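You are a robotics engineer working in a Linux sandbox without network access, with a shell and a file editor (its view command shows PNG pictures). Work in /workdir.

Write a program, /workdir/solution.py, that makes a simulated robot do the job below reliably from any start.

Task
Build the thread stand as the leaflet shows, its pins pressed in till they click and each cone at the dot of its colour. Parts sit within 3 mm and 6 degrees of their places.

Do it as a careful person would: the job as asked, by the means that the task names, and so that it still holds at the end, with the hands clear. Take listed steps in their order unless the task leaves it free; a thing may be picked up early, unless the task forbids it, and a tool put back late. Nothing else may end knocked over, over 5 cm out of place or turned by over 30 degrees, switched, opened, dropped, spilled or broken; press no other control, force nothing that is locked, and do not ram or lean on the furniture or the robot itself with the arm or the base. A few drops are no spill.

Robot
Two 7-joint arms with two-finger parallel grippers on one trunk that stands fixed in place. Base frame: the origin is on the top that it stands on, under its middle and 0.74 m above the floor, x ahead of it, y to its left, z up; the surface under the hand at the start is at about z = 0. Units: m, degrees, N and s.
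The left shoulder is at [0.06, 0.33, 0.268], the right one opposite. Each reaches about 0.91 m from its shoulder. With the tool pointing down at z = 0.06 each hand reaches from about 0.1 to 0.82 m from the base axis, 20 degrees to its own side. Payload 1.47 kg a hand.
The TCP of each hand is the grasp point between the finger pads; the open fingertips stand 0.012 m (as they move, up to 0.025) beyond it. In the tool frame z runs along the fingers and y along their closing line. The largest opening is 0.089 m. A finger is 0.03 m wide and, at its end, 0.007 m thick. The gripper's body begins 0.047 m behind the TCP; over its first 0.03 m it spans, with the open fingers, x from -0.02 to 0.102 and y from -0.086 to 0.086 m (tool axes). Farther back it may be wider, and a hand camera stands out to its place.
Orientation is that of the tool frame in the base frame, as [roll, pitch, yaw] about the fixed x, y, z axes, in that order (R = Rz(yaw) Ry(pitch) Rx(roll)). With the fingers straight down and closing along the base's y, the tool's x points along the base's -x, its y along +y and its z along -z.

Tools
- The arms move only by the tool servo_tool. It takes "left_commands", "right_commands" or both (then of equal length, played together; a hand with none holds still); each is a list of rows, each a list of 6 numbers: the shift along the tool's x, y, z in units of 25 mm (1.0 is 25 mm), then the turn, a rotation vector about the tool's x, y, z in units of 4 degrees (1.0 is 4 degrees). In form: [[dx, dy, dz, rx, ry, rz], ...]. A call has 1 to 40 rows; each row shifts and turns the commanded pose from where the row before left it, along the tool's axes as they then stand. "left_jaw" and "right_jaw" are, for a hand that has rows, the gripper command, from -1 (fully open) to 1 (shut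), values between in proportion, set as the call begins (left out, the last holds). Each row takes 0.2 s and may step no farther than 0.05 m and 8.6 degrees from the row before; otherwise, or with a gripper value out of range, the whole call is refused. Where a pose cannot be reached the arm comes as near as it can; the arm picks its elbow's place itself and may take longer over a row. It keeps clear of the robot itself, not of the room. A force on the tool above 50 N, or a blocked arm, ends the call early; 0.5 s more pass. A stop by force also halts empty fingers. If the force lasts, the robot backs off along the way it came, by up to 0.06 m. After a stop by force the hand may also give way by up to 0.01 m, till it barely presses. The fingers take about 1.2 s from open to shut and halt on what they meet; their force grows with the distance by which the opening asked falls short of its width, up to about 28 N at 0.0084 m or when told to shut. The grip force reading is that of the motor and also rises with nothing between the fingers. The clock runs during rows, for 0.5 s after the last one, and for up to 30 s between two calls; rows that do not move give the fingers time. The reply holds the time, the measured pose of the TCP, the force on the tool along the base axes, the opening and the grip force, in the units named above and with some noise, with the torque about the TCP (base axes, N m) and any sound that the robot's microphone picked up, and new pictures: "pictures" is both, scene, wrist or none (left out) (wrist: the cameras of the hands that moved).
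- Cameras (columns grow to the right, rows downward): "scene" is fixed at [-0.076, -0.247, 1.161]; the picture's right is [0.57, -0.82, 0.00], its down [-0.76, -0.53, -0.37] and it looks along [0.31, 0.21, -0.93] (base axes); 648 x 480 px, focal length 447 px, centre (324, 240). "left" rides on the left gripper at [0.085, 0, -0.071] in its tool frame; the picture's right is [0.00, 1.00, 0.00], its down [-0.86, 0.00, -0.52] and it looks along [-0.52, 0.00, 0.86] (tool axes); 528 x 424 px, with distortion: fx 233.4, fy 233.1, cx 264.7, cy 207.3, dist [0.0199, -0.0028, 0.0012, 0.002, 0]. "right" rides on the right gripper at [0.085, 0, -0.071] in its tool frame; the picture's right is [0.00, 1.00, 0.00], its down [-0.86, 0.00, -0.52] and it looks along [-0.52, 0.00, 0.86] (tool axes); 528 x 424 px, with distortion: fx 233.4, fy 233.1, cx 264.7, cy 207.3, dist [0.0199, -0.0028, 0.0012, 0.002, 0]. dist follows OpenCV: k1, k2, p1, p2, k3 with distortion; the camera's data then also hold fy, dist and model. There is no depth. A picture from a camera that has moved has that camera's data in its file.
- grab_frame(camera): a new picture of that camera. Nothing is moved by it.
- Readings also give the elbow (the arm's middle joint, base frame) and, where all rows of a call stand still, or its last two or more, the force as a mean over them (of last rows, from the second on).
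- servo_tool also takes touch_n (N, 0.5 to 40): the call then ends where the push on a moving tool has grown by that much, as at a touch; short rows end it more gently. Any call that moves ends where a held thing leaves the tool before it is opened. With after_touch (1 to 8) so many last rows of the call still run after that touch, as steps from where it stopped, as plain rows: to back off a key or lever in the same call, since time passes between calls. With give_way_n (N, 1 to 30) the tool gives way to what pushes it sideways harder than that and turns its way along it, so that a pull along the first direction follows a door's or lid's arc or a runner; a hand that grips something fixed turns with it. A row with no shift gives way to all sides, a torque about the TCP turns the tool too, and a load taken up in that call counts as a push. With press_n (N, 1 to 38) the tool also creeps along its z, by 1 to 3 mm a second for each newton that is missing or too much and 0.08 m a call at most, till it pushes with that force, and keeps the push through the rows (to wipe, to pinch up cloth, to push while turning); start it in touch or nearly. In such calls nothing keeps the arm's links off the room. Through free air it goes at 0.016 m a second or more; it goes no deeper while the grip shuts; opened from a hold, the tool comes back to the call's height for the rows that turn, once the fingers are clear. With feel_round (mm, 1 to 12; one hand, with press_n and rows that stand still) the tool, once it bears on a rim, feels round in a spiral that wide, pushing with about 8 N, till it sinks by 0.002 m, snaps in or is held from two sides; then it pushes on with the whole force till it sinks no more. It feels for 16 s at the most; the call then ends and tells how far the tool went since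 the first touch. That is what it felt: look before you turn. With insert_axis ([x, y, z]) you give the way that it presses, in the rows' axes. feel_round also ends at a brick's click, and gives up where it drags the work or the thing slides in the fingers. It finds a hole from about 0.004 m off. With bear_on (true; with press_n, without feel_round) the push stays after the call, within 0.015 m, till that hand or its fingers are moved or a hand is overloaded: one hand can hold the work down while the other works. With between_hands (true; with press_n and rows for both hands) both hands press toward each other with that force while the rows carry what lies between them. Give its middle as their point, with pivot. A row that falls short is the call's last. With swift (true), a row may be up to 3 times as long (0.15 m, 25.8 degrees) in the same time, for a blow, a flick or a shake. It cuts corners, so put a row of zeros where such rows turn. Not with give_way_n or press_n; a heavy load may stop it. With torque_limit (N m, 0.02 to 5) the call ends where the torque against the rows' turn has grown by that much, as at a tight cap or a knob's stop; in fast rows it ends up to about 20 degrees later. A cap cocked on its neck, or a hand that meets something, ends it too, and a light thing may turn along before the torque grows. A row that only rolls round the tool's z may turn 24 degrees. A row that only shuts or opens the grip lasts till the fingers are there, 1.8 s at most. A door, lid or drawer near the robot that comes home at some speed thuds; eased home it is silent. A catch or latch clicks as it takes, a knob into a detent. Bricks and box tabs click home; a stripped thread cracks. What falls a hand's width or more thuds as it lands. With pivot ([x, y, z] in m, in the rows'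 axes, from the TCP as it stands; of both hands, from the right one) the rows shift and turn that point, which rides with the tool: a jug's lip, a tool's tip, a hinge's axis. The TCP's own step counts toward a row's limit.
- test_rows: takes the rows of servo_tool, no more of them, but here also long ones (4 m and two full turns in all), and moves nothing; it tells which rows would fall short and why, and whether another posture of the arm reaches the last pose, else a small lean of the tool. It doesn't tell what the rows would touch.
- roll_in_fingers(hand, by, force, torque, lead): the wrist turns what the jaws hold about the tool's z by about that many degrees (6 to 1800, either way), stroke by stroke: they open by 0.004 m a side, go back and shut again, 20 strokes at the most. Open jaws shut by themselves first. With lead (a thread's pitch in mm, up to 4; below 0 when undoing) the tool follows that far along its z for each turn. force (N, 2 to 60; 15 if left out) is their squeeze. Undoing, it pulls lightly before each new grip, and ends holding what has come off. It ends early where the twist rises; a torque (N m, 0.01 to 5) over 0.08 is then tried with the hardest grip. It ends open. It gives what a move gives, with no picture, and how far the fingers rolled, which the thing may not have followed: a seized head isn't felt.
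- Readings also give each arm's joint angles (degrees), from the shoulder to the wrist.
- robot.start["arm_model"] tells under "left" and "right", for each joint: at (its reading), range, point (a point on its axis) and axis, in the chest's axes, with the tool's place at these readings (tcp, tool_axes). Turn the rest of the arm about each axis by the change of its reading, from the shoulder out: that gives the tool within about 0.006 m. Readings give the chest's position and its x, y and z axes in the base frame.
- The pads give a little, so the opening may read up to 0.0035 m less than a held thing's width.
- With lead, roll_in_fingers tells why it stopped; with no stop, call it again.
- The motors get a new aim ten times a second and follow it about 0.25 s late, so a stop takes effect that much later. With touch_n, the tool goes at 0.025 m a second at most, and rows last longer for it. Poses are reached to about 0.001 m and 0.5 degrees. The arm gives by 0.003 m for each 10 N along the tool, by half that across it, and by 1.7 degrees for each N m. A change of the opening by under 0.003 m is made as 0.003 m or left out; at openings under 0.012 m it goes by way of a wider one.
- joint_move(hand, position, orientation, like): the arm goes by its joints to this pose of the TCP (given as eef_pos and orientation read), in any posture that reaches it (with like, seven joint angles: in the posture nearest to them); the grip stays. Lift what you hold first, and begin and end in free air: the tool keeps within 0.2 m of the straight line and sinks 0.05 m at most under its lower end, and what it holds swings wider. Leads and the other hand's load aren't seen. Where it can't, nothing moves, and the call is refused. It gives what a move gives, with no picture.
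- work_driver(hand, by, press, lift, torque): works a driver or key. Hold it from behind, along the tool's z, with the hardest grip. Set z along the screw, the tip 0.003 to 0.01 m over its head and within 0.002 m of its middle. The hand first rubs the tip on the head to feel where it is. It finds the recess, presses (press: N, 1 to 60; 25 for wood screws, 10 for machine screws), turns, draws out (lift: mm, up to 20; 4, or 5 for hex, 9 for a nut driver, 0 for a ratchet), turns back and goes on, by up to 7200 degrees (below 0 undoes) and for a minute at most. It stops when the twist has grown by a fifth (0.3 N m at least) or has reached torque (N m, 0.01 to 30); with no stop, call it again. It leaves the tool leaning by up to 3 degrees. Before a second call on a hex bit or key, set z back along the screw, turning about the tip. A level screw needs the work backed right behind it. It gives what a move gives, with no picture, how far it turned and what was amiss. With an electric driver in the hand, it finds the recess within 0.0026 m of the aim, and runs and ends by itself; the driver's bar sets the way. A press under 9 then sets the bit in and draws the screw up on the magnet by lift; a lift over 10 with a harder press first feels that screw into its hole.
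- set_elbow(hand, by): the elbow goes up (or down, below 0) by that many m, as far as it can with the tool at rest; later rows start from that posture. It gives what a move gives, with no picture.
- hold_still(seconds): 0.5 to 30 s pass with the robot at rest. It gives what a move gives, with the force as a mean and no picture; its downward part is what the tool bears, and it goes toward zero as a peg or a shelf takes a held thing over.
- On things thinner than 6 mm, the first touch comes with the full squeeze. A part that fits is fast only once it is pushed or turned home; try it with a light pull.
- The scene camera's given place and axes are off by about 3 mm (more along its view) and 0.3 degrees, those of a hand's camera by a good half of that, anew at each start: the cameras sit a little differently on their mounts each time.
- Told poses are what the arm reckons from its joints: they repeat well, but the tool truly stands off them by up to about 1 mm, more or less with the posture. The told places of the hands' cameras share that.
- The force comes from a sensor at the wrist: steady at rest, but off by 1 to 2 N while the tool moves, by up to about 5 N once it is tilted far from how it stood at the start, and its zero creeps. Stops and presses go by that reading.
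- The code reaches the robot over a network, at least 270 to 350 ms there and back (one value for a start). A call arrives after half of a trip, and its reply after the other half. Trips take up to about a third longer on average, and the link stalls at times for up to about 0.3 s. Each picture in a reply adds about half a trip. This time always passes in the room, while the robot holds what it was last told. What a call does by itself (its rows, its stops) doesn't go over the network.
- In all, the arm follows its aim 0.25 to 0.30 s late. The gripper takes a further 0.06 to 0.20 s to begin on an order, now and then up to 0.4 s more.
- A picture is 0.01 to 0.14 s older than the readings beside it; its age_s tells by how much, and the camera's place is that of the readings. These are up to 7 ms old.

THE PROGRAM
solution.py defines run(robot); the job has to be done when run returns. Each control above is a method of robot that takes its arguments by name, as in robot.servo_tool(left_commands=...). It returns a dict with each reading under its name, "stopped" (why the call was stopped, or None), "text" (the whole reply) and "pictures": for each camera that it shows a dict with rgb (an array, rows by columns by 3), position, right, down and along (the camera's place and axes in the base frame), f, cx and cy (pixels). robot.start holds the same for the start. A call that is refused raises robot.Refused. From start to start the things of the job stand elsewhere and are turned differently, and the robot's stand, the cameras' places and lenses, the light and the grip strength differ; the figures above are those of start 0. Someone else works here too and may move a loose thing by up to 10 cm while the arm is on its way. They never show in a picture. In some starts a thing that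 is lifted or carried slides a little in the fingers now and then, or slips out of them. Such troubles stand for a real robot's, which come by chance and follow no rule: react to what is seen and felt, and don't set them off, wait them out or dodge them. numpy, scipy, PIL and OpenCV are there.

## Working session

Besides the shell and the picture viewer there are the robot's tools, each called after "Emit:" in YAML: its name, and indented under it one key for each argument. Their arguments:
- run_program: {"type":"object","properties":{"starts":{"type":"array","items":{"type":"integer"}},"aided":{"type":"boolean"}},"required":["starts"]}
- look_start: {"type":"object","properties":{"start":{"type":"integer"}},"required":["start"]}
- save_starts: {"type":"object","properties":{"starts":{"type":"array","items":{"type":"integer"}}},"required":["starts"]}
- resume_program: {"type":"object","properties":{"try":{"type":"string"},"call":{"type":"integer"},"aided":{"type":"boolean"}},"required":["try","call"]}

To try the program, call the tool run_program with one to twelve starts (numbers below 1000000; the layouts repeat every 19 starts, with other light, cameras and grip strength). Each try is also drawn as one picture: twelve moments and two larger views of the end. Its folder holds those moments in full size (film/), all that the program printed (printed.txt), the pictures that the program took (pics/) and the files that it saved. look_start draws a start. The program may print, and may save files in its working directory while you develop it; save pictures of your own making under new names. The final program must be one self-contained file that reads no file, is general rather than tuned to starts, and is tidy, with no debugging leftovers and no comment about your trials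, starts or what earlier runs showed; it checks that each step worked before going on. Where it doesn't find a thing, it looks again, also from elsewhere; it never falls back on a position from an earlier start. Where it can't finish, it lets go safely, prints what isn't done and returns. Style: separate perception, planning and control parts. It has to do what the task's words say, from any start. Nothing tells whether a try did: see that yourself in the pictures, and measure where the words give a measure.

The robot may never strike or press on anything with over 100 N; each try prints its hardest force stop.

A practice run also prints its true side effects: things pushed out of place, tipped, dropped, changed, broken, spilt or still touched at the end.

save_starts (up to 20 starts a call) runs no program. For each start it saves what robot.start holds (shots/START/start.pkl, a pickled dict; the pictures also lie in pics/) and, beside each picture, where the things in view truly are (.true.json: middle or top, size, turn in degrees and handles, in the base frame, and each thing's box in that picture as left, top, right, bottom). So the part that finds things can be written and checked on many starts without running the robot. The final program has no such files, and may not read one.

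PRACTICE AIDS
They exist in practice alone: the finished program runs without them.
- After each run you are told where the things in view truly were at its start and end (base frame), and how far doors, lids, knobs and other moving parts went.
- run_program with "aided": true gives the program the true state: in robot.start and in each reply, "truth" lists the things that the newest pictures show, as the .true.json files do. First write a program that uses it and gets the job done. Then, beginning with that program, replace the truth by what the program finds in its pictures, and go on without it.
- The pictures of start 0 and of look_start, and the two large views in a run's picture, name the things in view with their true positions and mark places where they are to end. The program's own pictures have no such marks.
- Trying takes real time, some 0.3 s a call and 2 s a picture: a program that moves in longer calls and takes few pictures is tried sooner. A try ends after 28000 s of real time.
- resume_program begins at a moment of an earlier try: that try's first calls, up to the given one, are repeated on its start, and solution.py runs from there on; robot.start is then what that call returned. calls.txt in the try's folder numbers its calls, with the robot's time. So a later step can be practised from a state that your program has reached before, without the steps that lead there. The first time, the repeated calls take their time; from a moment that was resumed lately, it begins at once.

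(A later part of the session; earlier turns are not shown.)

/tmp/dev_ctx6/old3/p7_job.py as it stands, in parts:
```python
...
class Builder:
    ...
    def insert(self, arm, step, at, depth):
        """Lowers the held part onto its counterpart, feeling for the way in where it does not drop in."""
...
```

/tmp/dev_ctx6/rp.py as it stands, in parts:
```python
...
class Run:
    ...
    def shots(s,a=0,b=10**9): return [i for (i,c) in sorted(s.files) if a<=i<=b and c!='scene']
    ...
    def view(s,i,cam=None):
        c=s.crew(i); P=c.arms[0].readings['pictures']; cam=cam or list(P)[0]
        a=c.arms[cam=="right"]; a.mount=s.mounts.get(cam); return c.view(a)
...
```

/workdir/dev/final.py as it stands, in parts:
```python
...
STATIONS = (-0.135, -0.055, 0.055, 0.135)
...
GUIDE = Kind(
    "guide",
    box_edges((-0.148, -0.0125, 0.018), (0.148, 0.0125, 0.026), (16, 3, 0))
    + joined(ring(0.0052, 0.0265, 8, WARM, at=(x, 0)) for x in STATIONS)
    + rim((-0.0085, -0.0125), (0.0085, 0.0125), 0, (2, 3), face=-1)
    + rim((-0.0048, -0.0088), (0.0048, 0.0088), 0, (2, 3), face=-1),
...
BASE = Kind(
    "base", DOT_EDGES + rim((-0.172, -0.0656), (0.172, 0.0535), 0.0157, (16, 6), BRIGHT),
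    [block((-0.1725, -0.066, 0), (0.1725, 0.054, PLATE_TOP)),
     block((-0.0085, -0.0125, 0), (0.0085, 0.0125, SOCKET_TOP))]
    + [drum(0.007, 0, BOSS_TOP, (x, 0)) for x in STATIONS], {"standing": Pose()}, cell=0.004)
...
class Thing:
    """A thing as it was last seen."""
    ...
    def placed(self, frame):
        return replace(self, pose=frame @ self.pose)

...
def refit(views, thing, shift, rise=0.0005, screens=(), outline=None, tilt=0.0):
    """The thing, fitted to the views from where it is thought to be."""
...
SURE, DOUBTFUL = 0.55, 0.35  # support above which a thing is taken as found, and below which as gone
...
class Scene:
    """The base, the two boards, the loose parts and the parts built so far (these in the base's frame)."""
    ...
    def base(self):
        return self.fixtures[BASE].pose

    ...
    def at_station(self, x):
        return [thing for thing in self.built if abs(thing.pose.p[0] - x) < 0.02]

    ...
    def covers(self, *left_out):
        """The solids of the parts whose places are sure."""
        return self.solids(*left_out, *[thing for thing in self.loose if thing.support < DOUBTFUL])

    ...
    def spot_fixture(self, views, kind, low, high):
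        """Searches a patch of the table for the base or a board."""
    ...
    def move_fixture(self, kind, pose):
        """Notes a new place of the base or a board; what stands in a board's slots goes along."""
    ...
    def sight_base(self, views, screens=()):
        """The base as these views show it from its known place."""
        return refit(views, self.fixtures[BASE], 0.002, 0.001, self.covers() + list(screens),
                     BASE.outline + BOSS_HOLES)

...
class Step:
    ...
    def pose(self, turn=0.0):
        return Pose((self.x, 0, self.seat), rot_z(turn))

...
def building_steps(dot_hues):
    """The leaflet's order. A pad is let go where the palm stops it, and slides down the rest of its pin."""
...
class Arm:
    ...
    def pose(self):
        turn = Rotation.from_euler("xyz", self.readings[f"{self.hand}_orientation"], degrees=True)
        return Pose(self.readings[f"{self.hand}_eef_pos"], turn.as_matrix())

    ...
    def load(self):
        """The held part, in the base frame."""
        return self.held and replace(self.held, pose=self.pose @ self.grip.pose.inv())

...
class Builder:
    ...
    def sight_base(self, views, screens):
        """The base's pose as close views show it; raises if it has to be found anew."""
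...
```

```bash
cd /workdir; cat dev/p5b_crew.py dev/p3b_parts.py; sed -n 1,151p dev/p5_control.py
```

```text
# =====================================================================================
# Control: both arms in the scene
# =====================================================================================

ALL_HEADINGS = range(0, 360, 30)
NO_SPHERES = np.zeros((0, 4))
ELBOW_ROOM = 0.04  # between the two arms
LOW_AIR = block((0.12, -1, -1), (1, 1, 0.055))  # where a part may lie that has not been found yet


class Crew:
    """Takes the arms to where they are needed, clear of the scene and of each other."""

    def __init__(self, robot, scene):
        readings = dict(robot.start)
        self.arms = [Arm(robot, hand, readings) for hand in HANDS]
        self.scene = scene
        self.unseen = []
        self.tried = []
        self.random = np.random.default_rng(0)

    def other(self, arm):
        return self.arms[arm is self.arms[0]]

    def nearest_first(self, point):
        return sorted(self.arms, key=lambda arm: norm(point[:2] - SHOULDER[arm.hand][:2]))

    def space(self, arm, spheres, near=(), avoided=()):
        """The room for an arm beside some spheres. Its hand may pass close by the things `near`."""
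        scene, shoulder = self.scene, drum(0.085, 0, 0.34, SHOULDER[self.other(arm).hand][:2])
        solids = scene.solids(*near) + scene.furniture + self.unseen + UNKNOWN_ROOM + HEAD_POST + COLUMNS + [shoulder]
        close = scene.supports() + [solid for thing in near for solid in scene.in_place(thing).solids]
        return Space(arm.hand, solids + list(avoided), close, spheres)

    def plan(self, arm, strokes, near=(), beside=NO_SPHERES, least=0.002):
        """The best of the strokes, or None.

        Those like one that has just been tried count as worse, as do those at which the other arm cannot give way."""
        def wariness(pose):
            tries = sum(hand == arm.hand and norm(pose.p - before.p) < 0.03 and pose.turn_to(before) < 35
                        for hand, before in self.tried)
            return 1.5 * tries + 40 * max(0.25 - norm((pose.p - SHOULDER[self.other(arm).hand])[:2]), 0)

        strokes = [replace(stroke, cost=stroke.cost + wariness(stroke.work)) for stroke in strokes]
        cost_to = functools.partial(travel_cost, arm.q, arm.held is not None)
        return best_stroke(self.space(arm, beside, near), strokes, cost_to, least)

    def travel(self, arm, posture):
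        for attempt in range(5):
            if postures_alike(arm.hand, arm.q, posture):
                return
            space = self.space(arm, self.other(arm).spheres(), avoided=[LOW_AIR])
            path = PathFinder(space, arm.hull(), arm.q, posture, self.random, arm.held is not None).find(attempt < 2)
            if path and all(arm.swing_to(q) for a, b in zip(path, path[1:])
                            for q in split_for_joint_move(arm.hand, a, b)):
                return
            if not path and attempt:
                break
        raise Stuck(f"the {arm.hand} arm finds no way")

    def begin(self, arm, stroke, near=()):
        """Takes the arm to the beginning of a stroke, and makes sure that it can run it from there."""
        self.tried.append((arm.hand, stroke.work))
        self.make_room(arm, stroke)
        self.travel(arm, stroke.postures[0])
        space = self.space(arm, self.other(arm).spheres(), near)
        if np.isinf(run_along(space, stroke.poses, stroke.tool, arm.q[None], caution=0.0)[0][0]):
            raise Stuck(f"the {arm.hand} arm has come to a posture that does not serve")

    def make_room(self, arm, stroke):
        """Takes the other arm, if it is free, out of this one's way to a stroke, or else at least off the stroke."""
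        other = self.other(arm)
        for count in () if other.held else (6, 1):
            postures = [*np.linspace(stroke.postures[0], arm.q, count, endpoint=False), stroke.postures[1]]
            zone = np.vstack([arm_spheres(arm.hand, q, arm.hull())[::2] for q in postures])
            if gap_between(other.spheres(), zone) > ELBOW_ROOM:
                return
            if self.park(other, stroke.work.p, zone + vec(0, 0, 0, ELBOW_ROOM)):
                return

    def park(self, arm, busy, zone=NO_SPHERES):
        beside = np.vstack([zone, self.other(arm).spheres()])
        stroke = self.plan(arm, parking_strokes(arm.hand, arm.hull(), busy), beside=beside, least=0.02)
        return stroke is not None and self.manages(arm, stroke)

    def withdraw(self, arm):
        """Parks an arm away from the base, once it is known where things stand."""
        if BASE in self.scene.fixtures:
            self.park(arm, self.scene.base.p)

    def manages(self, arm, stroke):
        """Takes a free arm to the beginning of a stroke if there is a way."""
        try:
            self.travel(arm, stroke.postures[0])
        except Stuck:
            self.tried.append((arm.hand, stroke.work))
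            return False
        return True

    def can_run(self, arm, stroke, near):
        """Whether the hand alone is clear of everything all along a stroke."""
        return self.space(arm, NO_SPHERES, near).tool_gap(samples_along(stroke.poses), stroke.tool) > -0.001

    def rise(self):
        """Lifts any hand that is down among the things straight up, until it is clear of them."""
        for arm in self.arms:
            hull = moved_spheres(arm.pose, arm.hull())
            lowest = (hull @ vec(0, 0, 1, -1)).min()
            for lift in np.arange(0, 0.25, 0.02):
                room = self.scene.room_at(hull[:, :3] + lift * EZ) - hull[:, 3]
                if lowest + lift > CEILING - 0.02 and room.min() > 0.01:
                    break
            if lift:
                arm.feel_to(arm.aim.raised(lift), 20)

    # ---- looking

    def view(self, arm):
        """The hand camera's latest picture."""
        spheres = np.vstack([each.spheres(loaded=False) for each in self.arms])
        return View(arm.readings["pictures"][arm.hand], spheres, arm.mount, arm.tint)

    def look(self, arm, target=None, **options):
        """Comes to rest, at `target` if given, and takes a picture."""
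        arm.move(target or arm.aim, wait=1, pictures="wrist", **options)
        return self.view(arm)

    def look_at(self, arm, point, distance, headings=ALL_HEADINGS, leans=(28, 10)):
        """A view of a point from above by a free hand, or None if it cannot get to one."""
        strokes = [stroke for k, lean in enumerate(leans) for stroke in
                   viewing_strokes(point, distance, headings, lean, hand_spheres(FULL_OPENING), 1.5 * k)]
        other = self.other(arm)
        stroke = self.plan(arm, strokes, beside=other.spheres() if other.held else NO_SPHERES, least=0.012)
        if stroke is None:
            return None
        self.make_room(arm, stroke)
        return self.look(arm, opening=FULL_OPENING) if self.manages(arm, stroke) else None

    def view_of(self, point, distance, headings, leans):
        """A view of a point by the nearer free hand or else by the other; None if neither gets to one."""
        arms = (arm for arm in self.nearest_first(point) if not arm.held)
        return next(filter(None, (self.look_at(arm, point, distance, headings, leans) for arm in arms)), None)

    def views_of(self, point, offsets, distance=0.34):
        """Views of places around a point, by the nearer free hand or else by the other."""
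        for arm in self.nearest_first(point):
            views = [] if arm.held else [self.look_at(arm, point + vec(*offset, 0), distance) for offset in offsets]
            if any(views):
                return [view for view in views if view]
        return []

    def post_watcher(self, arm, point, stroke, screens):
        """Sets the other hand to watch a point at which this one runs a stroke; None if it cannot."""
        watcher, hull = self.other(arm), arm.spheres(loaded=False)
        busy = np.vstack([arm.spheres()] + [arm_spheres(arm.hand, q, stroke.tool) for q in stroke.postures]
                         + [moved_spheres(pose, stroke.tool) for pose in stroke.poses])
        targets = point + np.outer([0, 0.015, 0.03], EZ)

        def is_hidden(eye):
            return hidden_by(screens, eye, targets).any() or behind_spheres(hull, eye, targets).any()

        strokes = watching_strokes(point, arm.pose @ CAMERA_AT, is_hidden, watcher.hull())
        for _ in range(2):
            post = self.plan(watcher, strokes, beside=busy + vec(0, 0, 0, 0.012), least=0.015)
            if post and self.manages(watcher, post):
                return watcher
        return None
# =====================================================================================
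# Perception: the parts and the boards that they come on
# =====================================================================================

STATIONS = (-0.135, -0.055, 0.055, 0.135)
DOT_Y, PLATE_TOP, BOSS_TOP, SOCKET_TOP, BOARD_TOP, RACK_TOP = -0.048, 0.017, 0.029, 0.047, 0.009, 0.038


def joined(outlines):
    outlines = list(outlines)
    return sum(outlines[1:], outlines[0])


def rim(low, high, z, counts, tone=ANY, face=1):
    """The four edges of a level rectangle."""
    (x0, y0), (x1, y1), up = low, high, face * EZ
    return joined([crease((x0, y0, z), (x1, y0, z), counts[0], up, up, tone, -EY),
                   crease((x0, y1, z), (x1, y1, z), counts[0], up, up, tone, EY),
                   crease((x0, y0, z), (x0, y1, z), counts[1], up, up, tone, -EX),
                   crease((x1, y0, z), (x1, y1, z), counts[1], up, up, tone, EX)])


def on_its_side(height, middle, slope=0.0):
    """Rest of a part whose axis lies along -x, its point at `middle` being `height` over the top."""
    return Pose((0, 0, height), rot_y(-np.pi / 2 - slope)) @ Pose((0, 0, -middle))


@dataclass(eq=False)
class Kind:
    """A kind of thing. Its frame lies in the middle of its foot, with z up as it is built in.

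    `beyond` continues a rod's edges past its ends: an edge that runs on there belongs to something else."""
    name: str
    outline: Outline
    solids: list
    rests: dict
    height: float = 0.0
    is_round: bool = False
    hull: np.ndarray = None
    cell: float = 0.0015
    beyond: Outline = None

    @property
    def radius(self):
        return max(norm(s.half[:2]) if not s.corner else s.corner for s in self.solids)

    @property
    def half_length(self):
        return max(self.height / 2, self.radius)


PIN = Kind(
    "spool pin",
    flanks((0.0045, 0.012), (0.0045, 0.095), 16) + flanks((0.0026, 0.0), (0.0026, 0.008), 3)
    + ring(0.0027, 0.097, 6) + ring(0.0024, 0.0, 8, face=-1, wall=0) + ring(0.0043, 0.012, 10, face=-1, wall=0),
    [drum(0.0045, 0, 0.097)], {"lying": on_its_side(0.0045, 0.0485)}, 0.097, True,
    beads((0, 0, 0.004), (0, 0, 0.093), 0.005, 0.008),
    beyond=joined(flanks((0.0045, z), (0.0045, z + 0.024), 4) for z in (-0.028, 0.101)))

PAD = Kind(
    "felt pad",
    disc_edge(0.0279, 0.008, 32, DARK) + disc_edge(0.0085, 0.008, 12, BRIGHT, is_hole=True),
    [drum(0.027, 0, 0.008)], {"standing": Pose()}, 0.008, True,
    np.array([(0.022 * np.cos(a), 0.022 * np.sin(a), 0.004, 0.006) for a in np.arange(16) * np.pi / 8]))

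HOLDER = Kind(
    "cone holder",
    ring(0.0143, 0.04, 20, BRIGHT) + ring(0.0048, 0.04, 12, DARK) + flanks((0.0185, 0.002), (0.0146, 0.038), 5)
    + ring(0.0187, 0.0, 20, face=-1, wall=0.1),
    [drum(0.0195, 0, 0.02), drum(0.0172, 0.02, 0.04)],
    {"standing": Pose(), "lying": on_its_side(0.016, 0.02, 0.105), "upside down": Pose((0, 0, 0.04), FLIP)},
    0.04, True, np.array([(0, 0, 0.012, 0.0215), (0, 0, 0.028, 0.018)]))

CONE = Kind(
    "cone",
    ring(0.0105, 0.11, 16, wall=0) + ring(0.0072, 0.11, 14, DARK) + ring(0.0189, 0.098, 20, wall=0.1)
    + flanks((0.0277, 0.0134), (0.019, 0.0964), 12) + ring(0.0269, 0.0096, 20, face=0, wall=0.1)
    + ring(0.0263, 0.0, 20, face=-1, wall=-0.5),
    [drum(0.028, 0, 0.035), drum(0.0255, 0.035, 0.068), drum(0.0222, 0.068, 0.1), drum(0.0115, 0.1, 0.11)],
    {"standing": Pose(), "lying": on_its_side(0.0225, 0.055, 0.095)}, 0.11, True,
    np.array([(0, 0, z, 0.0295 - 0.1 * z) for z in (0.018, 0.036, 0.054, 0.072, 0.092)]
             + [(0.02 * np.cos(a), 0.02 * np.sin(a), 0.006, 0.008) for a in np.arange(10) * np.pi / 5]))

THREAD = joined(ring(0.0286 - 0.099 * z, z, 10, face=0, wall=0.1) for z in (0.03, 0.055, 0.08))

MAST = Kind(
    "mast", box_edges((-0.004, -0.008, 0), (0.004, 0.008, 0.2), (2, 3, 14)),
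    [block((-0.004, -0.008, 0), (0.004, 0.008, 0.2))],
    {"lying": on_its_side(0.004, 0.1), "on edge": on_its_side(0.008, 0.1) @ Pose(R=rot_z(np.pi / 2))},
    0.2, False, beads((0, 0, 0.008), (0, 0, 0.192), 0.009, 0.01), 0.002,
    joined(box_edges((-0.004, -0.008, z), (0.004, 0.008, z + 0.032), (0, 0, 3)) for z in (-0.038, 0.206)))

GUIDE = Kind(
    "guide",
    box_edges((-0.148, -0.0125, 0.018), (0.148, 0.0125, 0.026), (16, 3, 0))
    + joined(ring(0.0052, 0.0265, 8, WARM, at=(x, 0)) for x in STATIONS)
    + rim((-0.0085, -0.0125), (0.0085, 0.0125), 0, (2, 3), face=-1)
    + rim((-0.0048, -0.0088), (0.0048, 0.0088), 0, (2, 3), face=-1),
    [block((-0.148, -0.0125, 0.018), (0.148, 0.0125, 0.027)), block((-0.0085, -0.0125, 0), (0.0085, 0.0125, 0.018))],
    {"standing": Pose(), "upside down": Pose((0, 0, 0.0265), FLIP),
     "on edge": Pose((0, 0.013, 0.0125), rot_x(np.pi / 2))}, 0.026, False,
    np.vstack([beads((-0.142, y, 0.022), (0.142, y, 0.022), 0.008, 0.014) for y in (-0.006, 0.006)]
              + [beads((0, -0.004, 0.009), (0, 0.004, 0.009), 0.011)]), 0.003)

DOT_EDGES = joined(ring(0.01085, PLATE_TOP, 24, DARK, at=(x, DOT_Y)) for x in STATIONS)
BOSS_HOLES = joined(ring(0.00407, BOSS_TOP, 10, DARK, at=(x, 0)) for x in STATIONS)
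PLATE_COLOUR = np.float32([1.0, 0.98, 0.89])
PLATE_FACE = joined(ring(0.015, PLATE_TOP, 6, at=(x, 0.03)) for x in STATIONS)
DOTS = [ring(0.005, PLATE_TOP, 8, at=(x, DOT_Y)) for x in STATIONS]
BASE = Kind(
    "base", DOT_EDGES + rim((-0.172, -0.0656), (0.172, 0.0535), 0.0157, (16, 6), BRIGHT),
    [block((-0.1725, -0.066, 0), (0.1725, 0.054, PLATE_TOP)),
     block((-0.0085, -0.0125, 0), (0.0085, 0.0125, SOCKET_TOP))]
    + [drum(0.007, 0, BOSS_TOP, (x, 0)) for x in STATIONS], {"standing": Pose()}, cell=0.004)

BOARD_EDGES = rim((-0.16, -0.135), (0.16, 0.135), BOARD_TOP, (20, 16), WARM)
BOARD_SLAB = block((-0.16, -0.135, 0), (0.16, 0.135, BOARD_TOP))
PIN_BOARD = Kind(
    "pin board", BOARD_EDGES + rim((0.12, -0.1175), (0.15, 0.1175), RACK_TOP, (2, 14)),
    [BOARD_SLAB, block((0.12, -0.1175, 0), (0.15, 0.1175, RACK_TOP))], {"standing": Pose()}, cell=0.004)
CONE_BOARD = Kind(
    "cone board", BOARD_EDGES + rim((0.11, 0.0055), (0.14, 0.0345), 0.038, (2, 2)),
    [BOARD_SLAB, block((0.11, 0.005, 0), (0.14, 0.035, 0.04))]
    + [block((x - 0.006, -0.123, 0), (x + 0.006, -0.079, 0.03)) for x in (-0.075, 0.075)],
    {"standing": Pose()}, cell=0.004)
SLOTS = {PIN: (PIN_BOARD, [Pose((0.135, y, BOARD_TOP)) for y in (-0.1005, -0.0335, 0.0335, 0.1005)]),
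         MAST: (CONE_BOARD, [Pose((0.125, 0.02, BOARD_TOP), rot_z(np.pi / 2))])}
IN_SLOT, IN_BASE, DROPPED = "in its slot", "loose in the base", "as it was dropped"
NEEDED = {PIN: 4, PAD: 4, HOLDER: 4, CONE: 4, MAST: 1, GUIDE: 1}

TABLE = block((-2, -2, -1), (2, 2, 0))
TABLE_WIDTH_FROM_PIN_BOARD = 0.975
AROUND_PIN_BOARD = [
    block((-2, 0.3, -1), (2, 2, 2)),  # side wall
    block((0.415, -2, -1), (2, 2, 2)),  # front wall
    block((0.2, -2, 0.8), (2, 2, 2)),  # shelf
    Solid(Pose((0.281, 0.045, 0.125), rot_y(0.55)), vec(0.02, 0.22, 0.165)),  # leaflet
    block((0.172, -0.48, 0), (0.435, -0.19, 0.11)),  # tub
    block((0.153, -0.497, 0.05), (0.435, -0.172, 0.088))]  # its rim
HEAD_POST = ([drum(0.05, 0, 0.09, (0.003, 0)), block((-0.13, -0.031, 0.088), (0.076, 0.031, 0.118)),
              Solid(Pose((-0.0925, 0, 0.425), rot_y(-0.291)), vec(0.03, 0.03, 0.34), 0.03),
              drum(0.11, 0.69, 0.91, (-0.16, 0))])
UNKNOWN_ROOM = [block((-2, -2, -1), (-0.3, 2, 2)), block((-2, -2, -1), (-0.14, 2, 0.25)),
                block((-2, -2, -1), (0, -0.7, 2)), block((-2, -2, -1), (2, -0.92, 2)), block((-2, -2, 0.88), (2, 2, 2))]
COLUMNS = [drum(0.064, 0, 0.02, SHOULDER[hand][:2]) for hand in HANDS]


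@dataclass(eq=False)
class Thing:
    """A thing as it was last seen."""
    kind: Kind
    pose: Pose
    rest: str = "standing"
    support: float = 0.0
    seen: int = 0
    hue: float = None

    @property
    def middle(self):
        return self.pose @ vec(0, 0, self.kind.height / 2)

    @property
    def solids(self):
        return [solid.moved(self.pose) for solid in self.kind.solids]

    def placed(self, frame):
        return replace(self, pose=frame @ self.pose)

    def is_like(self, other):
        """Whether two parts are in about the same place, with their axes the same way."""
        return norm((self.middle - other.middle)[:2]) < 0.025 and abs(self.pose.axis @ other.pose.axis) > 0.9

    def end_for_end(self):
        return replace(self, pose=self.pose @ Pose((0, 0, self.kind.height), rot_x(np.pi)))


# =====================================================================================
# Control: one arm with its hand and camera
# =====================================================================================


class Slipped(Stuck):
    """The held part has left the fingers."""

    def __init__(self, arm):
        super().__init__(f"the {arm.held.kind.name} has slipped out of the {arm.hand} hand")
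        self.arm = arm


def rows_between(a, b, step):
    """Rows for servo_tool that carry the tool straight from one pose to another."""
    count = max(1, int(np.ceil(max(norm(b.p - a.p) / step, a.turn_to(b) / 7))))
    poses = [a.toward(b, i / count) for i in range(count + 1)]
    moves = [before.inv() @ after for before, after in zip(poses, poses[1:])]
    return [[*(move.p / 0.025).tolist(), *(np.degrees(rotvec_of(move.R)) / 4).tolist()] for move in moves]


class Arm:
    """Moves one arm. `readings` is the robot's latest reply, shared by both arms."""

    def __init__(self, robot, hand, readings):
        self.robot, self.hand, self.readings = robot, hand, readings
        self.aim = self.pose
        self.mount, self.tint = Pose(), 1.0
        self.held = self.grip = None
        self.heard_click = False

    @property
    def pose(self):
        turn = Rotation.from_euler("xyz", self.readings[f"{self.hand}_orientation"], degrees=True)
        return Pose(self.readings[f"{self.hand}_eef_pos"], turn.as_matrix())

    @property
    def q(self):
        return joints_from(self.hand, self.readings[f"{self.hand}_joint angles"])

    @property
    def opening(self):
        return self.readings[f"{self.hand}_opening"]

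    def grips(self, width):
        """Whether the fingers press on something of about that width."""
        return self.opening > 0.45 * width and self.readings[f"{self.hand}_grip_force"] > 0.8

    @property
    def load(self):
        """The held part, in the base frame."""
        return self.held and replace(self.held, pose=self.pose @ self.grip.pose.inv())

    @property
    def grip_frame(self):
        """The tool's axes at the place where the part is held."""
        return Pose(self.load.pose @ vec(*self.grip.hold.point), self.pose.R)

    def correct_grip(self, seen):
        """Takes note that the held part has been seen or felt in another pose."""
        hold = replace(self.grip.hold, point=tuple(seen.inv() @ self.grip_frame.p))
        self.grip = replace(self.grip, hold=hold, pose=seen.inv() @ self.pose)

    def hull(self, loaded=True):
        spheres = hand_spheres(self.opening)
        if self.held and loaded:
            return np.vstack([spheres, moved_spheres(self.grip.pose.inv(), self.held.kind.hull)])
        return spheres

    def spheres(self, loaded=True):
        return arm_spheres(self.hand, self.q, self.hull(loaded))

    def _take(self, reply):
        self.readings.update(reply)
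        self.heard_click |= any(line.startswith("heard") and ("snap" in line or "click" in line)
                                for line in reply["text"].splitlines())
        if reply["stopped"] or norm(self.pose.p - self.aim.p) > 0.004:
            self.aim = self.pose
        if self.held and not self.grips(self.grip.hold.width):
            raise Slipped(self)
        return reply

    def servo(self, target, step=0.03, opening=None, wait=0, **options):
        """Runs the tool straight to a pose and returns the reply."""
        rows = rows_between(self.aim, target, max(step, norm(target.p - self.aim.p) / 36)) + [[0.0] * 6] * wait
        options[f"{self.hand}_commands"] = rows
        if opening is not None:
            options[f"{self.hand}_jaw"] = float(np.clip(1 - 2 * opening / FULL_OPENING, -1, 1))
        reply = self.robot.servo_tool(**options)
        self.aim = target
        return self._take(reply)

    def move(self, target, step=0.03, **options):
        """A straight move through free air, which has to arrive; a hand that was pressing may need a second go."""
        for _ in range(2):
            stopped = self.servo(target, step, **options)["stopped"]
            if stopped:
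                raise Stuck(f"the {self.hand} hand did not get where it should ({stopped})")
            if norm(self.pose.p - target.p) < 0.006:
                return
        raise Stuck(f"the {self.hand} hand does not reach where it should")

    def feel_to(self, target, force, step=0.005, **options):
        """Moves until the hand meets something; returns how much of the way is left."""
        way = unit(target.p - self.aim.p)
        self.servo(target, step, touch_n=force, **options)
        return float((target.p - self.pose.p) @ way)

    def feel_round(self, reach, force):
        """Feels for a hole below the held part and pushes the part into it; tells whether it was found."""
        down, height = (self.pose.R.T @ -EZ).tolist(), self.pose.p[2]
        stopped = self.servo(self.aim, wait=2, press_n=force, feel_round=reach, insert_axis=down)["stopped"]
        self.aim = self.pose
        return self.heard_click or "sank" in (stopped or "") or height - self.pose.p[2] > 0.004

    def holds_fast(self):
        """Whether the held part withstands a light pull."""
        return self.feel_to(self.aim.raised(0.03), 7, 0.003) > 0.015

    def close(self, kind, width):
        """Shuts the fingers on a part, but only lightly on felt; tells whether they hold it."""
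        for _ in range(2):
            if not self.servo(self.aim, opening=width - 0.006 if kind is PAD else 0.0, wait=2)["stopped"]:
                break
        return self.grips(width) and 0.75 * width - 0.002 < self.opening < width + 0.008

    def release(self):
        opening = self.grip.opening
        self.held = self.grip = None
        self.servo(self.aim, opening=opening, wait=1)

    def swing_to(self, q):
        """Goes by the joints to a posture, in smaller steps where the robot refuses a large one.

        False if the arm ends in another posture."""
        target = tool_pose(self.hand, q)
        try:
            reply = self.robot.joint_move(
                hand=self.hand, position=target.p.tolist(), like=joints_as_read(self.hand, q).tolist(),
                orientation=Rotation.from_matrix(target.R).as_euler("xyz", degrees=True).tolist())
        except self.robot.Refused:
            if np.abs(self.q - q).max() > 0.15:
                return self.swing_to((self.q + q) / 2) and self.swing_to(q)
            self.move(target)
        else:
            self.aim = target
            if self._take(reply)["stopped"]:
                raise Stuck(f"the {self.hand} arm was stopped ({reply['stopped']})")
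        return np.abs(self.q - q).max() < 0.35
```

```bash
cd /workdir; grep -n "def refit\b" -A32 dev/p3c_find.py; grep -n "def refit_widely" -A16 dev/p3c_find.py; grep -n "class Thing" -A50 dev/p3*.py | cut -d- -f3- | head -70; cat dev/dbg.py; cat dev/mk.sh; ls runs/*/log.pkl | cut -d/ -f2 | cut -d_ -f1 | uniq -c
```

```text
113:def refit(views, thing, shift, rise=0.0005, screens=(), outline=None, tilt=0.0):
114-    """The thing, fitted to the views from where it is thought to be."""
115-    depth = min(norm(view.pose.p - thing.middle) for view in views)
116-    reaches = np.geomspace(np.clip(1.5 * shift * views[0].focal[0] / depth, 2, 10), 1.5, 3)
117-    fit = fit_outline(views, outline or thing.kind.outline, thing.pose, play_of(thing, shift, rise, tilt),
118-                      frame_of(thing), reaches, screens)
119-    return replace(thing, pose=fit.pose, support=fit.support, seen=fit.seen)
120-
121-
122-def shifts(size):
123-    return [vec(x, y, 0, 0, 0, 0) * size for x, y in ((0, 0), (1, 0), (-1, 0), (0, 1), (0, -1))]
124-
125-
126-def tilts(angle, rise=0.0):
127-    return [np.roll(start, 3) + vec(0, 0, rise * start.any(), 0, 0, 0) for start in shifts(angle)]
128-
129-
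130-def likeliest(favourite, rivals, margin):
131-    """The favourite among some fits, unless a rival has that much more support."""
132-    return max([favourite, *rivals], key=lambda thing: thing.support + margin * (thing is favourite))
133-
134-
135-def weight_of(fit, bonus=0.0):
136-    """How much speaks for a fit, against others of which more or less is in view."""
137-    return fit.seen * (fit.support - 0.3 + bonus)
138-
139-
140-def refit_widely(views, thing, frame, play, starts, screens=(), outline=None):
141-    """Fits a thing that may have slid or tipped, from several `starts` (changes about `frame`).
142-
143-    The first start is the likeliest; another has to fit clearly better."""
144-    fits = [fit_outline(views, outline or thing.kind.outline, nudged(thing.pose, start, frame), play, frame,
145-                        (4, 3, 2, 1.5), screens) for start in starts if not start[play == 0].any()]
140:def refit_widely(views, thing, frame, play, starts, screens=(), outline=None):
141-    """Fits a thing that may have slid or tipped, from several `starts` (changes about `frame`).
142-
143-    The first start is the likeliest; another has to fit clearly better."""
144-    fits = [fit_outline(views, outline or thing.kind.outline, nudged(thing.pose, start, frame), play, frame,
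145-                        (4, 3, 2, 1.5), screens) for start in starts if not start[play == 0].any()]
146-    best = max(fits, key=lambda fit: weight_of(fit, 0.08 * (fit is fits[0])))
147-    return replace(thing, pose=best.pose, support=best.support, seen=best.seen)
148-
149-
150-def refit_held(views, thing, frame, screens=()):
151-    """Fits a held part, which can only slide and turn between the pads; `frame` has the tool's axes there.
152-
153-    A pin that was found lying may be the other way round."""
154-    lengthwise, play = frame.R.T @ thing.pose.axis, vec(0.0012, 0.0008, 0.002, 0.01, 0.04, 0.01)
155-    lever = np.linalg.norm(thing.pose @ thing.kind.hull[:, :3] - frame.p, axis=1).max()
156-    turns = [0] + [side * turn for turn in np.arange(0, 0.27, min(0.0045 / lever, 0.12))[1:] for side in (-1, 1)]
dev/p3b_parts.py:149:class Thing:
    """A thing as it was last seen."""
    kind: Kind
    pose: Pose
    rest: str = "standing"
    support: float = 0.0
    seen: int = 0
    hue: float = None

    @property
    def middle(self):
        return self.pose @ vec(0, 0, self.kind.height / 2)

    @property
    def solids(self):
        return [solid.moved(self.pose) for solid in self.kind.solids]

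    def placed(self, frame):
        return replace(self, pose=frame @ self.pose)

    def is_like(self, other):
        """Whether two parts are in about the same place, with their axes the same way."""
        return norm((self.middle - other.middle)[:2]) < 0.025 and abs(self.pose.axis @ other.pose.axis) > 0.9

    def end_for_end(self):
        return replace(self, pose=self.pose @ Pose((0, 0, self.kind.height), rot_x(np.pi)))



# ---------------- dev wrapper ----------------
import pickle as _pk, time as _tm, traceback as _tb
_run=run
class _Rec:
    def __init__(s,r): s._r=r; s.Refused=r.Refused; s.start=r.start; s.log=[('start',{},s._strip(r.start))]; s.t=0
    def _strip(s,r):
        r=dict(r); r['pictures']={k:{a:b for a,b in v.items() if a!='rgb'} for k,v in (r.get('pictures') or {}).items()}; return r
    def __getattr__(s,n):
        def f(**k):
            try: r=getattr(s._r,n)(**k)
            except s.Refused as e:
                s.log.append((n,k,str(e))); print('   REFUSED',n,e); raise
            s.log.append((n,k,s._strip(r))); return r
        return f
def run(robot):
    import io,contextlib
    r=_Rec(robot); t=_tm.process_time(); out=io.StringIO()
    with contextlib.redirect_stdout(out):
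        try: _run(r)
        except Exception: print(_tb.format_exc())
    _pk.dump(r.log,open('log.pkl','wb')); open('trace.txt','w').write(out.getvalue())
    L=[l for l in out.getvalue().splitlines() if not l.startswith('   ') and not l.endswith(': done')]
    print('\n'.join(l[:110] for l in L[-4:]),'cpu',round(_tm.process_time()-t))
cd /workdir/dev
cat p0_head.py p1_geom.py p2_arm.py p3a_view.py p3b_parts.py p3c_find.py p3d_scene.py p4_plan.py p4b_grips.py p5_control.py p5b_crew.py p6_survey.py p7_job.py > final.py
if [ "$1" = final ]; then cp final.py ../solution.py; else cat final.py dbg.py $1 > ../solution.py; fi
python3 -m pyflakes final.py 2>/dev/null; python3 -c "import final"
      1 003
      1 004
      2 005
      1 007
      2 009
     12 010
      2 011
     12 013
      1 014
      6 015
      6 016
     10 017
     12 018
     12 019
     12 020
     12 021
     12 022
     12 023
      3 025
      6 027
     12 028
      2 030
```

```bash
cd /workdir; nproc; grep -n "sight_built\|fit_mount\|: done" runs/023_start136/trace.txt | cut -c1-150 | head -50; cat dev/py; grep -n "def fit_outline" -A62 dev/p3a_view.py
```

```text
2
5:   . #13 fit_mount 4 views [ 1.8  0.3 -4. ] [-0.2 -1.6  1.1] s0.94 base [278.3 -47.4   0.1]
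6:   . #25 fit_mount 4 views [-0.5  1.4 -2.1] [0.5 5.9 2. ] s0.96 base [278.  -48.3   0.4]
32:   . #60 sight_built spool pin 2v d[ 0.5 -1.7  0.6] tilt 0.8 s0.67/102
33:spool pin 1: done
53:   . #84 sight_built spool pin 2v d[ 0.4 -0.7 -0.6] tilt 0.4 s0.79/102
54:spool pin 2: done
74:   . #110 sight_built spool pin 2v d[-0.1  0.3  1. ] tilt 0.9 s0.73/103
75:spool pin 3: done
95:   . #133 sight_built spool pin 2v d[-0.6 -0.3 -3.5] tilt 0.5 s0.86/102
96:spool pin 4: done
112:   . #159 sight_built felt pad 2v d[-0.1 -0.4  0.4] tilt 1.3 s0.77/83
113:felt pad 1: done
129:   . #183 sight_built felt pad 2v d[-0.5 -0.3  0.7] tilt 0.7 s0.77/82
130:felt pad 2: done
146:   . #203 sight_built felt pad 2v d[-0.4  0.6  1.1] tilt 0.5 s0.73/84
147:felt pad 3: done
163:felt pad 4: done
179:   . #255 sight_built cone holder 2v d[ 2.  -0.9  6.4] tilt 0.8 s0.58/101
180:cone holder 1: done
196:   . #274 sight_built cone holder 2v d[-0.8 -0.4  3.3] tilt 0.3 s0.72/100
197:cone holder 2: done
213:   . #293 sight_built cone holder 2v d[-0.3 -2.2  2.7] tilt 0.7 s0.70/100
214:cone holder 3: done
230:   . #312 sight_built cone holder 2v d[ 0.7 -0.8  1.9] tilt 0.8 s0.74/102
231:cone holder 4: done
247:   . #338 sight_built cone 2v d[ 0.7 -0.7  0.9] tilt 0.9 s0.81/164
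248:cone 1: done
264:   . #362 sight_built cone 2v d[-0.   0.2  2.3] tilt 0.7 s0.84/166
265:cone 2: done
282:   . #388 sight_built cone 2v d[-0.4 -0.1  0.5] tilt 0.8 s0.79/164
283:cone 3: done
299:   . #412 sight_built cone 2v d[0.4 0.7 1.2] tilt 0.8 s0.83/164
300:cone 4: done
323:   . #438 sight_built mast 2v d[ 0.1 -3.4 -0.5] tilt 1.4 s0.82/80
324:mast: done
345:   . #463 sight_built guide 2v d[0.7 0.2 1.5] tilt 0.5 s0.84/110
346:guide: done
#!/bin/sh
# usage: dev/py <<'E' ... E   (runs with rp imported)
(echo "import sys; sys.path.insert(0,'/workdir/dev')"; echo "from rp import *"; cat) > /tmp/_s.py; cd /workdir; python3 /tmp/_s.py "$@"
280:def fit_outline(views, outline, pose, play, frame, reaches, screens=()):
281-    """Fits a part's pose to the views; `play` is its prior spread in shift and turn (see nudged)."""
282-    change = np.zeros(6)
283-    for reach in reaches:
284-        current = nudged(pose, change, frame)
285-        sets = [m for m in (match_edges(view, outline, current, reach, screens) for view in views) if m]
286-        if not sets:
287-            return Fit(pose)
288-        weights = np.concatenate([m.weights for m in sets])
289-
290-        def misses(c):
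291-            moved = nudged(pose, c, frame)
292-            return np.concatenate([m.misses(moved) for m in sets])
293-
294-        change = solve_robustly(misses, weights, change, play, 0.6 * reach)
295-    return Fit(nudged(pose, change, frame), len(weights), agreement(misses(change), weights))
296-
297-
298-def support_of(views, outline, pose, screens=()):
299-    """How many points of an outline the views show, and the share of them that lie on an edge."""
300-    sets = [m for m in (match_edges(view, outline, pose, 1.5, screens) for view in views) if m]
301-    if not sets:
302-        return Fit(pose)
303-    weights = np.concatenate([m.weights for m in sets])
304-    return Fit(pose, len(weights), agreement(np.concatenate([m.misses(pose) for m in sets]), weights))
305-
306-
307-def fit_mount(views, outline, pose):
308-    """How a hand's camera sits off its told place, from several views of one resting part.
309-
310-    Returns the camera's offset and the part's fit."""
311-    play = vec(0.01, 0.01, 0.001, 0, 0, 0.03, 0.002, 0.002, 0.003, 0.003, 0.003, 0.003)
312-    change = np.zeros(12)
313-    for reach in (7, 5, 3, 2, 1.5):
314-        for view in views:
315-            view.pose = view.told @ nudged(Pose(), change[6:])
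316-        sets = [m for m in (match_edges(view, outline, nudged(pose, change[:6]), reach) for view in views) if m]
317-        if not sets:
318-            return Pose(), Fit(pose)
319-        weights = np.concatenate([m.weights for m in sets])
320-
321-        def misses(c):
322-            moved, mount = nudged(pose, c[:6]), nudged(Pose(), c[6:])
323-            return np.concatenate([m.misses(moved, m.view.told @ mount) for m in sets])
324-
325-        change = solve_robustly(misses, weights, change, play, 0.6 * reach)
326-    return nudged(Pose(), change[6:]), Fit(nudged(pose, change[:6]), len(weights), agreement(misses(change), weights))
327-
328-
```

```bash
cd /workdir; cat > dev/evb.py <<'E'
import sys; sys.path.insert(0,'/workdir/dev')
from rp import *
out=[]
for name in sys.argv[2:]:
    R=Run(name); sc=Scene()
    m=re.findall(r'#(\d+) fit_mount \d views .*? base \[([^\]]*)\]',R.text)
    p=np.array(m[-1][1].split(),float)/1e3; n=int(m[-1][0])
    if not sc.spot_fixture([R.view(i) for i in R.shots(0,n)[-3:]],BASE,p[:2]-0.03,p[:2]+0.03): print(name,'no base'); continue
    steps=building_steps([0,1,2,3]); last=None; k=0
    for line in R.text.splitlines():
        g=re.search(r'#(\d+) sight_built',line)
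        if g: last=int(g.group(1))
        if line.endswith(': done'):
            st=steps[k]; k+=1; sc.built.append(Thing(st.kind,st.pose()))
            if last is None: continue
            views=[R.view(i) for i in R.shots(0,last)[-2:]]; n=last; last=None
            b=sc.sight_base(views)
            if b.support<DOUBTFUL:
                if b.seen<30 or not sc.spot_fixture(views,BASE,sc.base.p[:2]-0.12,sc.base.p[:2]+0.12):
                    if b.seen>=30: print(name,n,'base lost'); break
            else: sc.move_fixture(BASE,b.pose)
            for x in STATIONS+(0,):
                if x==st.x: continue
                here=sc.at_station(x); nxt=[s for s in steps[k:] if s.x==x][:1]
                cases=[(1,t) for t in here[-1:]]+[(0,Thing(s.kind,s.pose())) for s in nxt if s.kind is not GUIDE]
                for pos,t in cases:
                    scr=sc.covers(*here)
                    r=refit(views,t.placed(sc.base),0.002,0.003,scr,tilt=0.02)
                    out.append((name,n,str(st),t.kind.name,x,pos,r.support,r.seen,len(t.kind.outline)))
pickle.dump(out,open(sys.argv[1],'wb'))
E
(time python3 dev/evb.py /tmp/evb0.pkl 023_start136) 2>&1 | tail -5
A=$(ls -d runs/023_* runs/021_* | xargs -n1 basename); B=$(ls -d runs/022_* runs/028_* | xargs -n1 basename)
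(OMP_NUM_THREADS=1 timeout 550 python3 dev/evb.py /tmp/evb1.pkl $A > /tmp/evb1.txt 2>&1 &  OMP_NUM_THREADS=1 timeout 550 python3 dev/evb.py /tmp/evb2.pkl $B > /tmp/evb2.txt 2>&1; wait); cat /tmp/evb1.txt /tmp/evb2.txt
```

```text
real	0m3.354s
user	0m3.284s
sys	0m0.099s
```

```bash
cd /workdir; cat > /tmp/sumb.py <<'E'
import pickle,numpy as np
np.set_printoptions(precision=2,suppress=True,linewidth=170)
D=pickle.load(open('/tmp/evb1.pkl','rb'))+pickle.load(open('/tmp/evb2.pkl','rb'))
for kind in ['spool pin','felt pad','cone holder','cone','mast']:
    for pos in (1,0):
        d=[r for r in D if r[3]==kind and r[5]==pos]
        v=[r for r in d if r[7]>=max(0.4*r[8],25)]
        if v: print(kind,pos,len(d),'visible',len(v),np.percentile([r[6] for r in v],[0,0.5,2,10,50,90,98,99.5,100]))
for st in ('mast','guide'):
    d=[r for r in D if r[2]==st and r[3]=='cone']
    print(st,np.percentile([r[7] for r in d],[0,5,25,50,75,100]),'vis',np.mean([r[7]>=0.4*r[8] for r in d]),d[0][8])
for r in D:
    if r[5]==1 and r[7]>=max(0.4*r[8],25) and r[6]<0.33: print(r[:6],round(r[6],2),r[7])
E
python3 /tmp/sumb.py | head -70
```

```text
spool pin 1 567 visible 369 [0.44 0.49 0.57 0.7  0.8  0.86 0.9  0.92 0.97]
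spool pin 0 288 visible 166 [0.18 0.18 0.19 0.22 0.28 0.39 0.47 0.48 0.49]
felt pad 1 555 visible 401 [0.21 0.28 0.61 0.67 0.76 0.83 0.87 0.89 0.91]
felt pad 0 567 visible 410 [0.   0.01 0.03 0.05 0.09 0.14 0.18 0.21 0.38]
cone holder 1 546 visible 425 [0.38 0.43 0.49 0.65 0.76 0.86 0.91 0.94 0.96]
cone holder 0 555 visible 408 [0.03 0.04 0.06 0.1  0.18 0.28 0.33 0.38 0.41]
cone 1 630 visible 361 [0.54 0.78 0.8  0.85 0.9  0.94 0.95 0.96 0.96]
cone 0 546 visible 387 [0.08 0.1  0.12 0.16 0.24 0.37 0.44 0.45 0.56]
mast 0 742 visible 552 [0.16 0.17 0.19 0.24 0.33 0.44 0.54 0.62 0.64]
mast [  0.   147.65 164.   166.   166.   168.  ] vis 0.9888888888888889 114
guide [ 0.  0.  0.  0.  0. 51.] vis 0.022222222222222223 114
('021_start121', 243, 'cone holder 1', 'felt pad', 0.055, 1) 0.26 77
('028_start173', 207, 'felt pad 2', 'felt pad', -0.135, 1) 0.28 85
('028_start173', 237, 'felt pad 3', 'felt pad', -0.135, 1) 0.21 56
```

```bash
cd /workdir; sed -i 's/r=refit(views,t.placed(sc.base),0.002,0.003,scr,tilt=0.02)/r=sc.sight_built(views,t)/' dev/evb.py
A=$(ls -d runs/023_* runs/021_* | xargs -n1 basename); B=$(ls -d runs/022_* runs/028_* | xargs -n1 basename)
(OMP_NUM_THREADS=1 timeout 570 python3 dev/evb.py /tmp/evb1.pkl $A > /tmp/evb1.txt 2>&1 &  OMP_NUM_THREADS=1 timeout 570 python3 dev/evb.py /tmp/evb2.pkl $B > /tmp/evb2.txt 2>&1; wait); cat /tmp/evb1.txt /tmp/evb2.txt; python3 /tmp/sumb.py | head -40
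python3 - <<'E'
import glob,re,numpy as np
np.set_printoptions(precision=2,suppress=True,linewidth=170)
D={}
for f in sorted(glob.glob('/workdir/runs/02[1-8]*/trace.txt')):
    L=open(f).read().splitlines()
    for i,l in enumerate(L):
        g=re.search(r'#(\d+) sight_built (.*?) \dv .* s([\d.]+)/(\d+)',l)
        if g: D.setdefault(g.group(2),[]).append((float(g.group(3)),int(g.group(4)),f.split('/')[3],g.group(1),next((m for m in L[i+1:i+4] if not m.startswith('   ')),'')[-25:]))
for k,v in D.items():
    print(k,len(v),np.percentile([a[0] for a in v if a[4].endswith('done')],[0,1,5,50]))
    for a in sorted(v)[:7]: print('    ',a)
E
```

```text
spool pin 1 567 visible 373 [0.39 0.56 0.61 0.69 0.8  0.86 0.9  0.92 0.97]
spool pin 0 288 visible 167 [0.17 0.18 0.2  0.22 0.29 0.41 0.48 0.55 0.58]
felt pad 1 555 visible 401 [0.2  0.55 0.62 0.67 0.76 0.83 0.87 0.89 0.91]
felt pad 0 567 visible 408 [0.01 0.02 0.04 0.06 0.1  0.16 0.21 0.25 0.39]
cone holder 1 546 visible 425 [0.38 0.44 0.5  0.65 0.76 0.86 0.91 0.94 0.97]
cone holder 0 555 visible 394 [0.03 0.04 0.07 0.11 0.21 0.31 0.39 0.41 0.43]
cone 1 630 visible 361 [0.78 0.79 0.82 0.86 0.91 0.94 0.95 0.96 0.96]
cone 0 546 visible 387 [0.07 0.1  0.13 0.17 0.26 0.38 0.44 0.46 0.51]
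mast 0 742 visible 555 [0.17 0.18 0.21 0.25 0.34 0.45 0.55 0.59 0.67]
mast [  0.   147.65 164.   166.   166.   168.  ] vis 0.9888888888888889 114
guide [ 0.  0.  0.  0.  0. 53.] vis 0.022222222222222223 114
('028_start173', 207, 'felt pad 2', 'felt pad', -0.135, 1) 0.28 85
('028_start173', 237, 'felt pad 3', 'felt pad', -0.135, 1) 0.2 56
spool pin 227 [0.44 0.59 0.65 0.81]
     (0.44, 102, '022_start132', '135', 'spool pin 4: done')
     (0.56, 102, '028_start167', '215', 'spool pin 4: done')
     (0.58, 102, '021_start113', '61', 'spool pin 1: done')
     (0.6, 104, '023_start139', '120', 'spool pin 3: done')
     (0.61, 105, '023_start144', '60', 'spool pin 1: done')
     (0.62, 102, '022_start132', '110', 'spool pin 3: done')
     (0.62, 102, '022_start135', '141', 'spool pin 4: done')
felt pad 246 [0.22 0.59 0.72 0.79]
     (0.09, 76, '027_start162', '357', '')
     (0.09, 79, '027_start165', '166', '')
     (0.1, 80, '027_start164', '275', '')
     (0.11, 79, '027_start164', '164', '')
     (0.12, 75, '027_start165', '532', '')
     (0.12, 78, '027_start161', '299', '')
     (0.13, 75, '027_start162', '170', '')
cone holder 214 [0.4  0.41 0.45 0.56]
     (0.16, 94, '028_start173', '328', 'an get at the cone holder')
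     (0.2, 101, '028_start173', '340', '')
     (0.21, 102, '028_start173', '323', 's not stayed in its place')
     (0.21, 102, '028_start173', '376', '')
     (0.4, 101, '022_start124', '323', 'cone holder 3: done')
     (0.4, 102, '028_start167', '420', 'cone holder 4: done')
     (0.41, 100, '023_start143', '396', 'cone holder 4: done')
cone 204 [0.38 0.75 0.78 0.83]
     (0.38, 164, '027_start165', '727', 'cone 3: done')
     (0.6, 166, '027_start165', '702', 'cone 2: done')
     (0.75, 166, '028_start170', '618', 'cone 4: done')
     (0.77, 164, '021_start122', '426', 'cone 4: done')
     (0.77, 166, '022_start131', '349', 'cone 2: done')
     (0.77, 166, '022_start132', '353', 'cone 1: done')
     (0.78, 164, '021_start112', '351', 'cone 1: done')
mast 51 [0.26 0.48 0.7  0.81]
     (0.26, 54, '021_start123', '557', 'mast: done')
     (0.7, 54, '028_start175', '517', 'mast: done')
     (0.7, 80, '023_start140', '455', 'mast: done')
     (0.7, 80, '023_start143', '513', 'mast: done')
     (0.74, 80, '022_start124', '486', 'mast: done')
     (0.74, 80, '028_start177', '563', 'mast: done')
     (0.75, 80, '021_start120', '468', 'mast: done')
guide 51 [0.43 0.56 0.72 0.84]
     (0.43, 110, '021_start123', '582', 'guide: done')
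     (0.7, 108, '022_start133', '520', 'guide: done')
     (0.7, 110, '027_start163', '691', 'guide: done')
     (0.75, 110, '021_start116', '487', 'guide: done')
     (0.75, 110, '027_start161', '555', 'guide: done')
     (0.79, 110, '023_start144', '448', 'guide: done')
     (0.79, 110, '025_start154', '590', 'guide: done')
```

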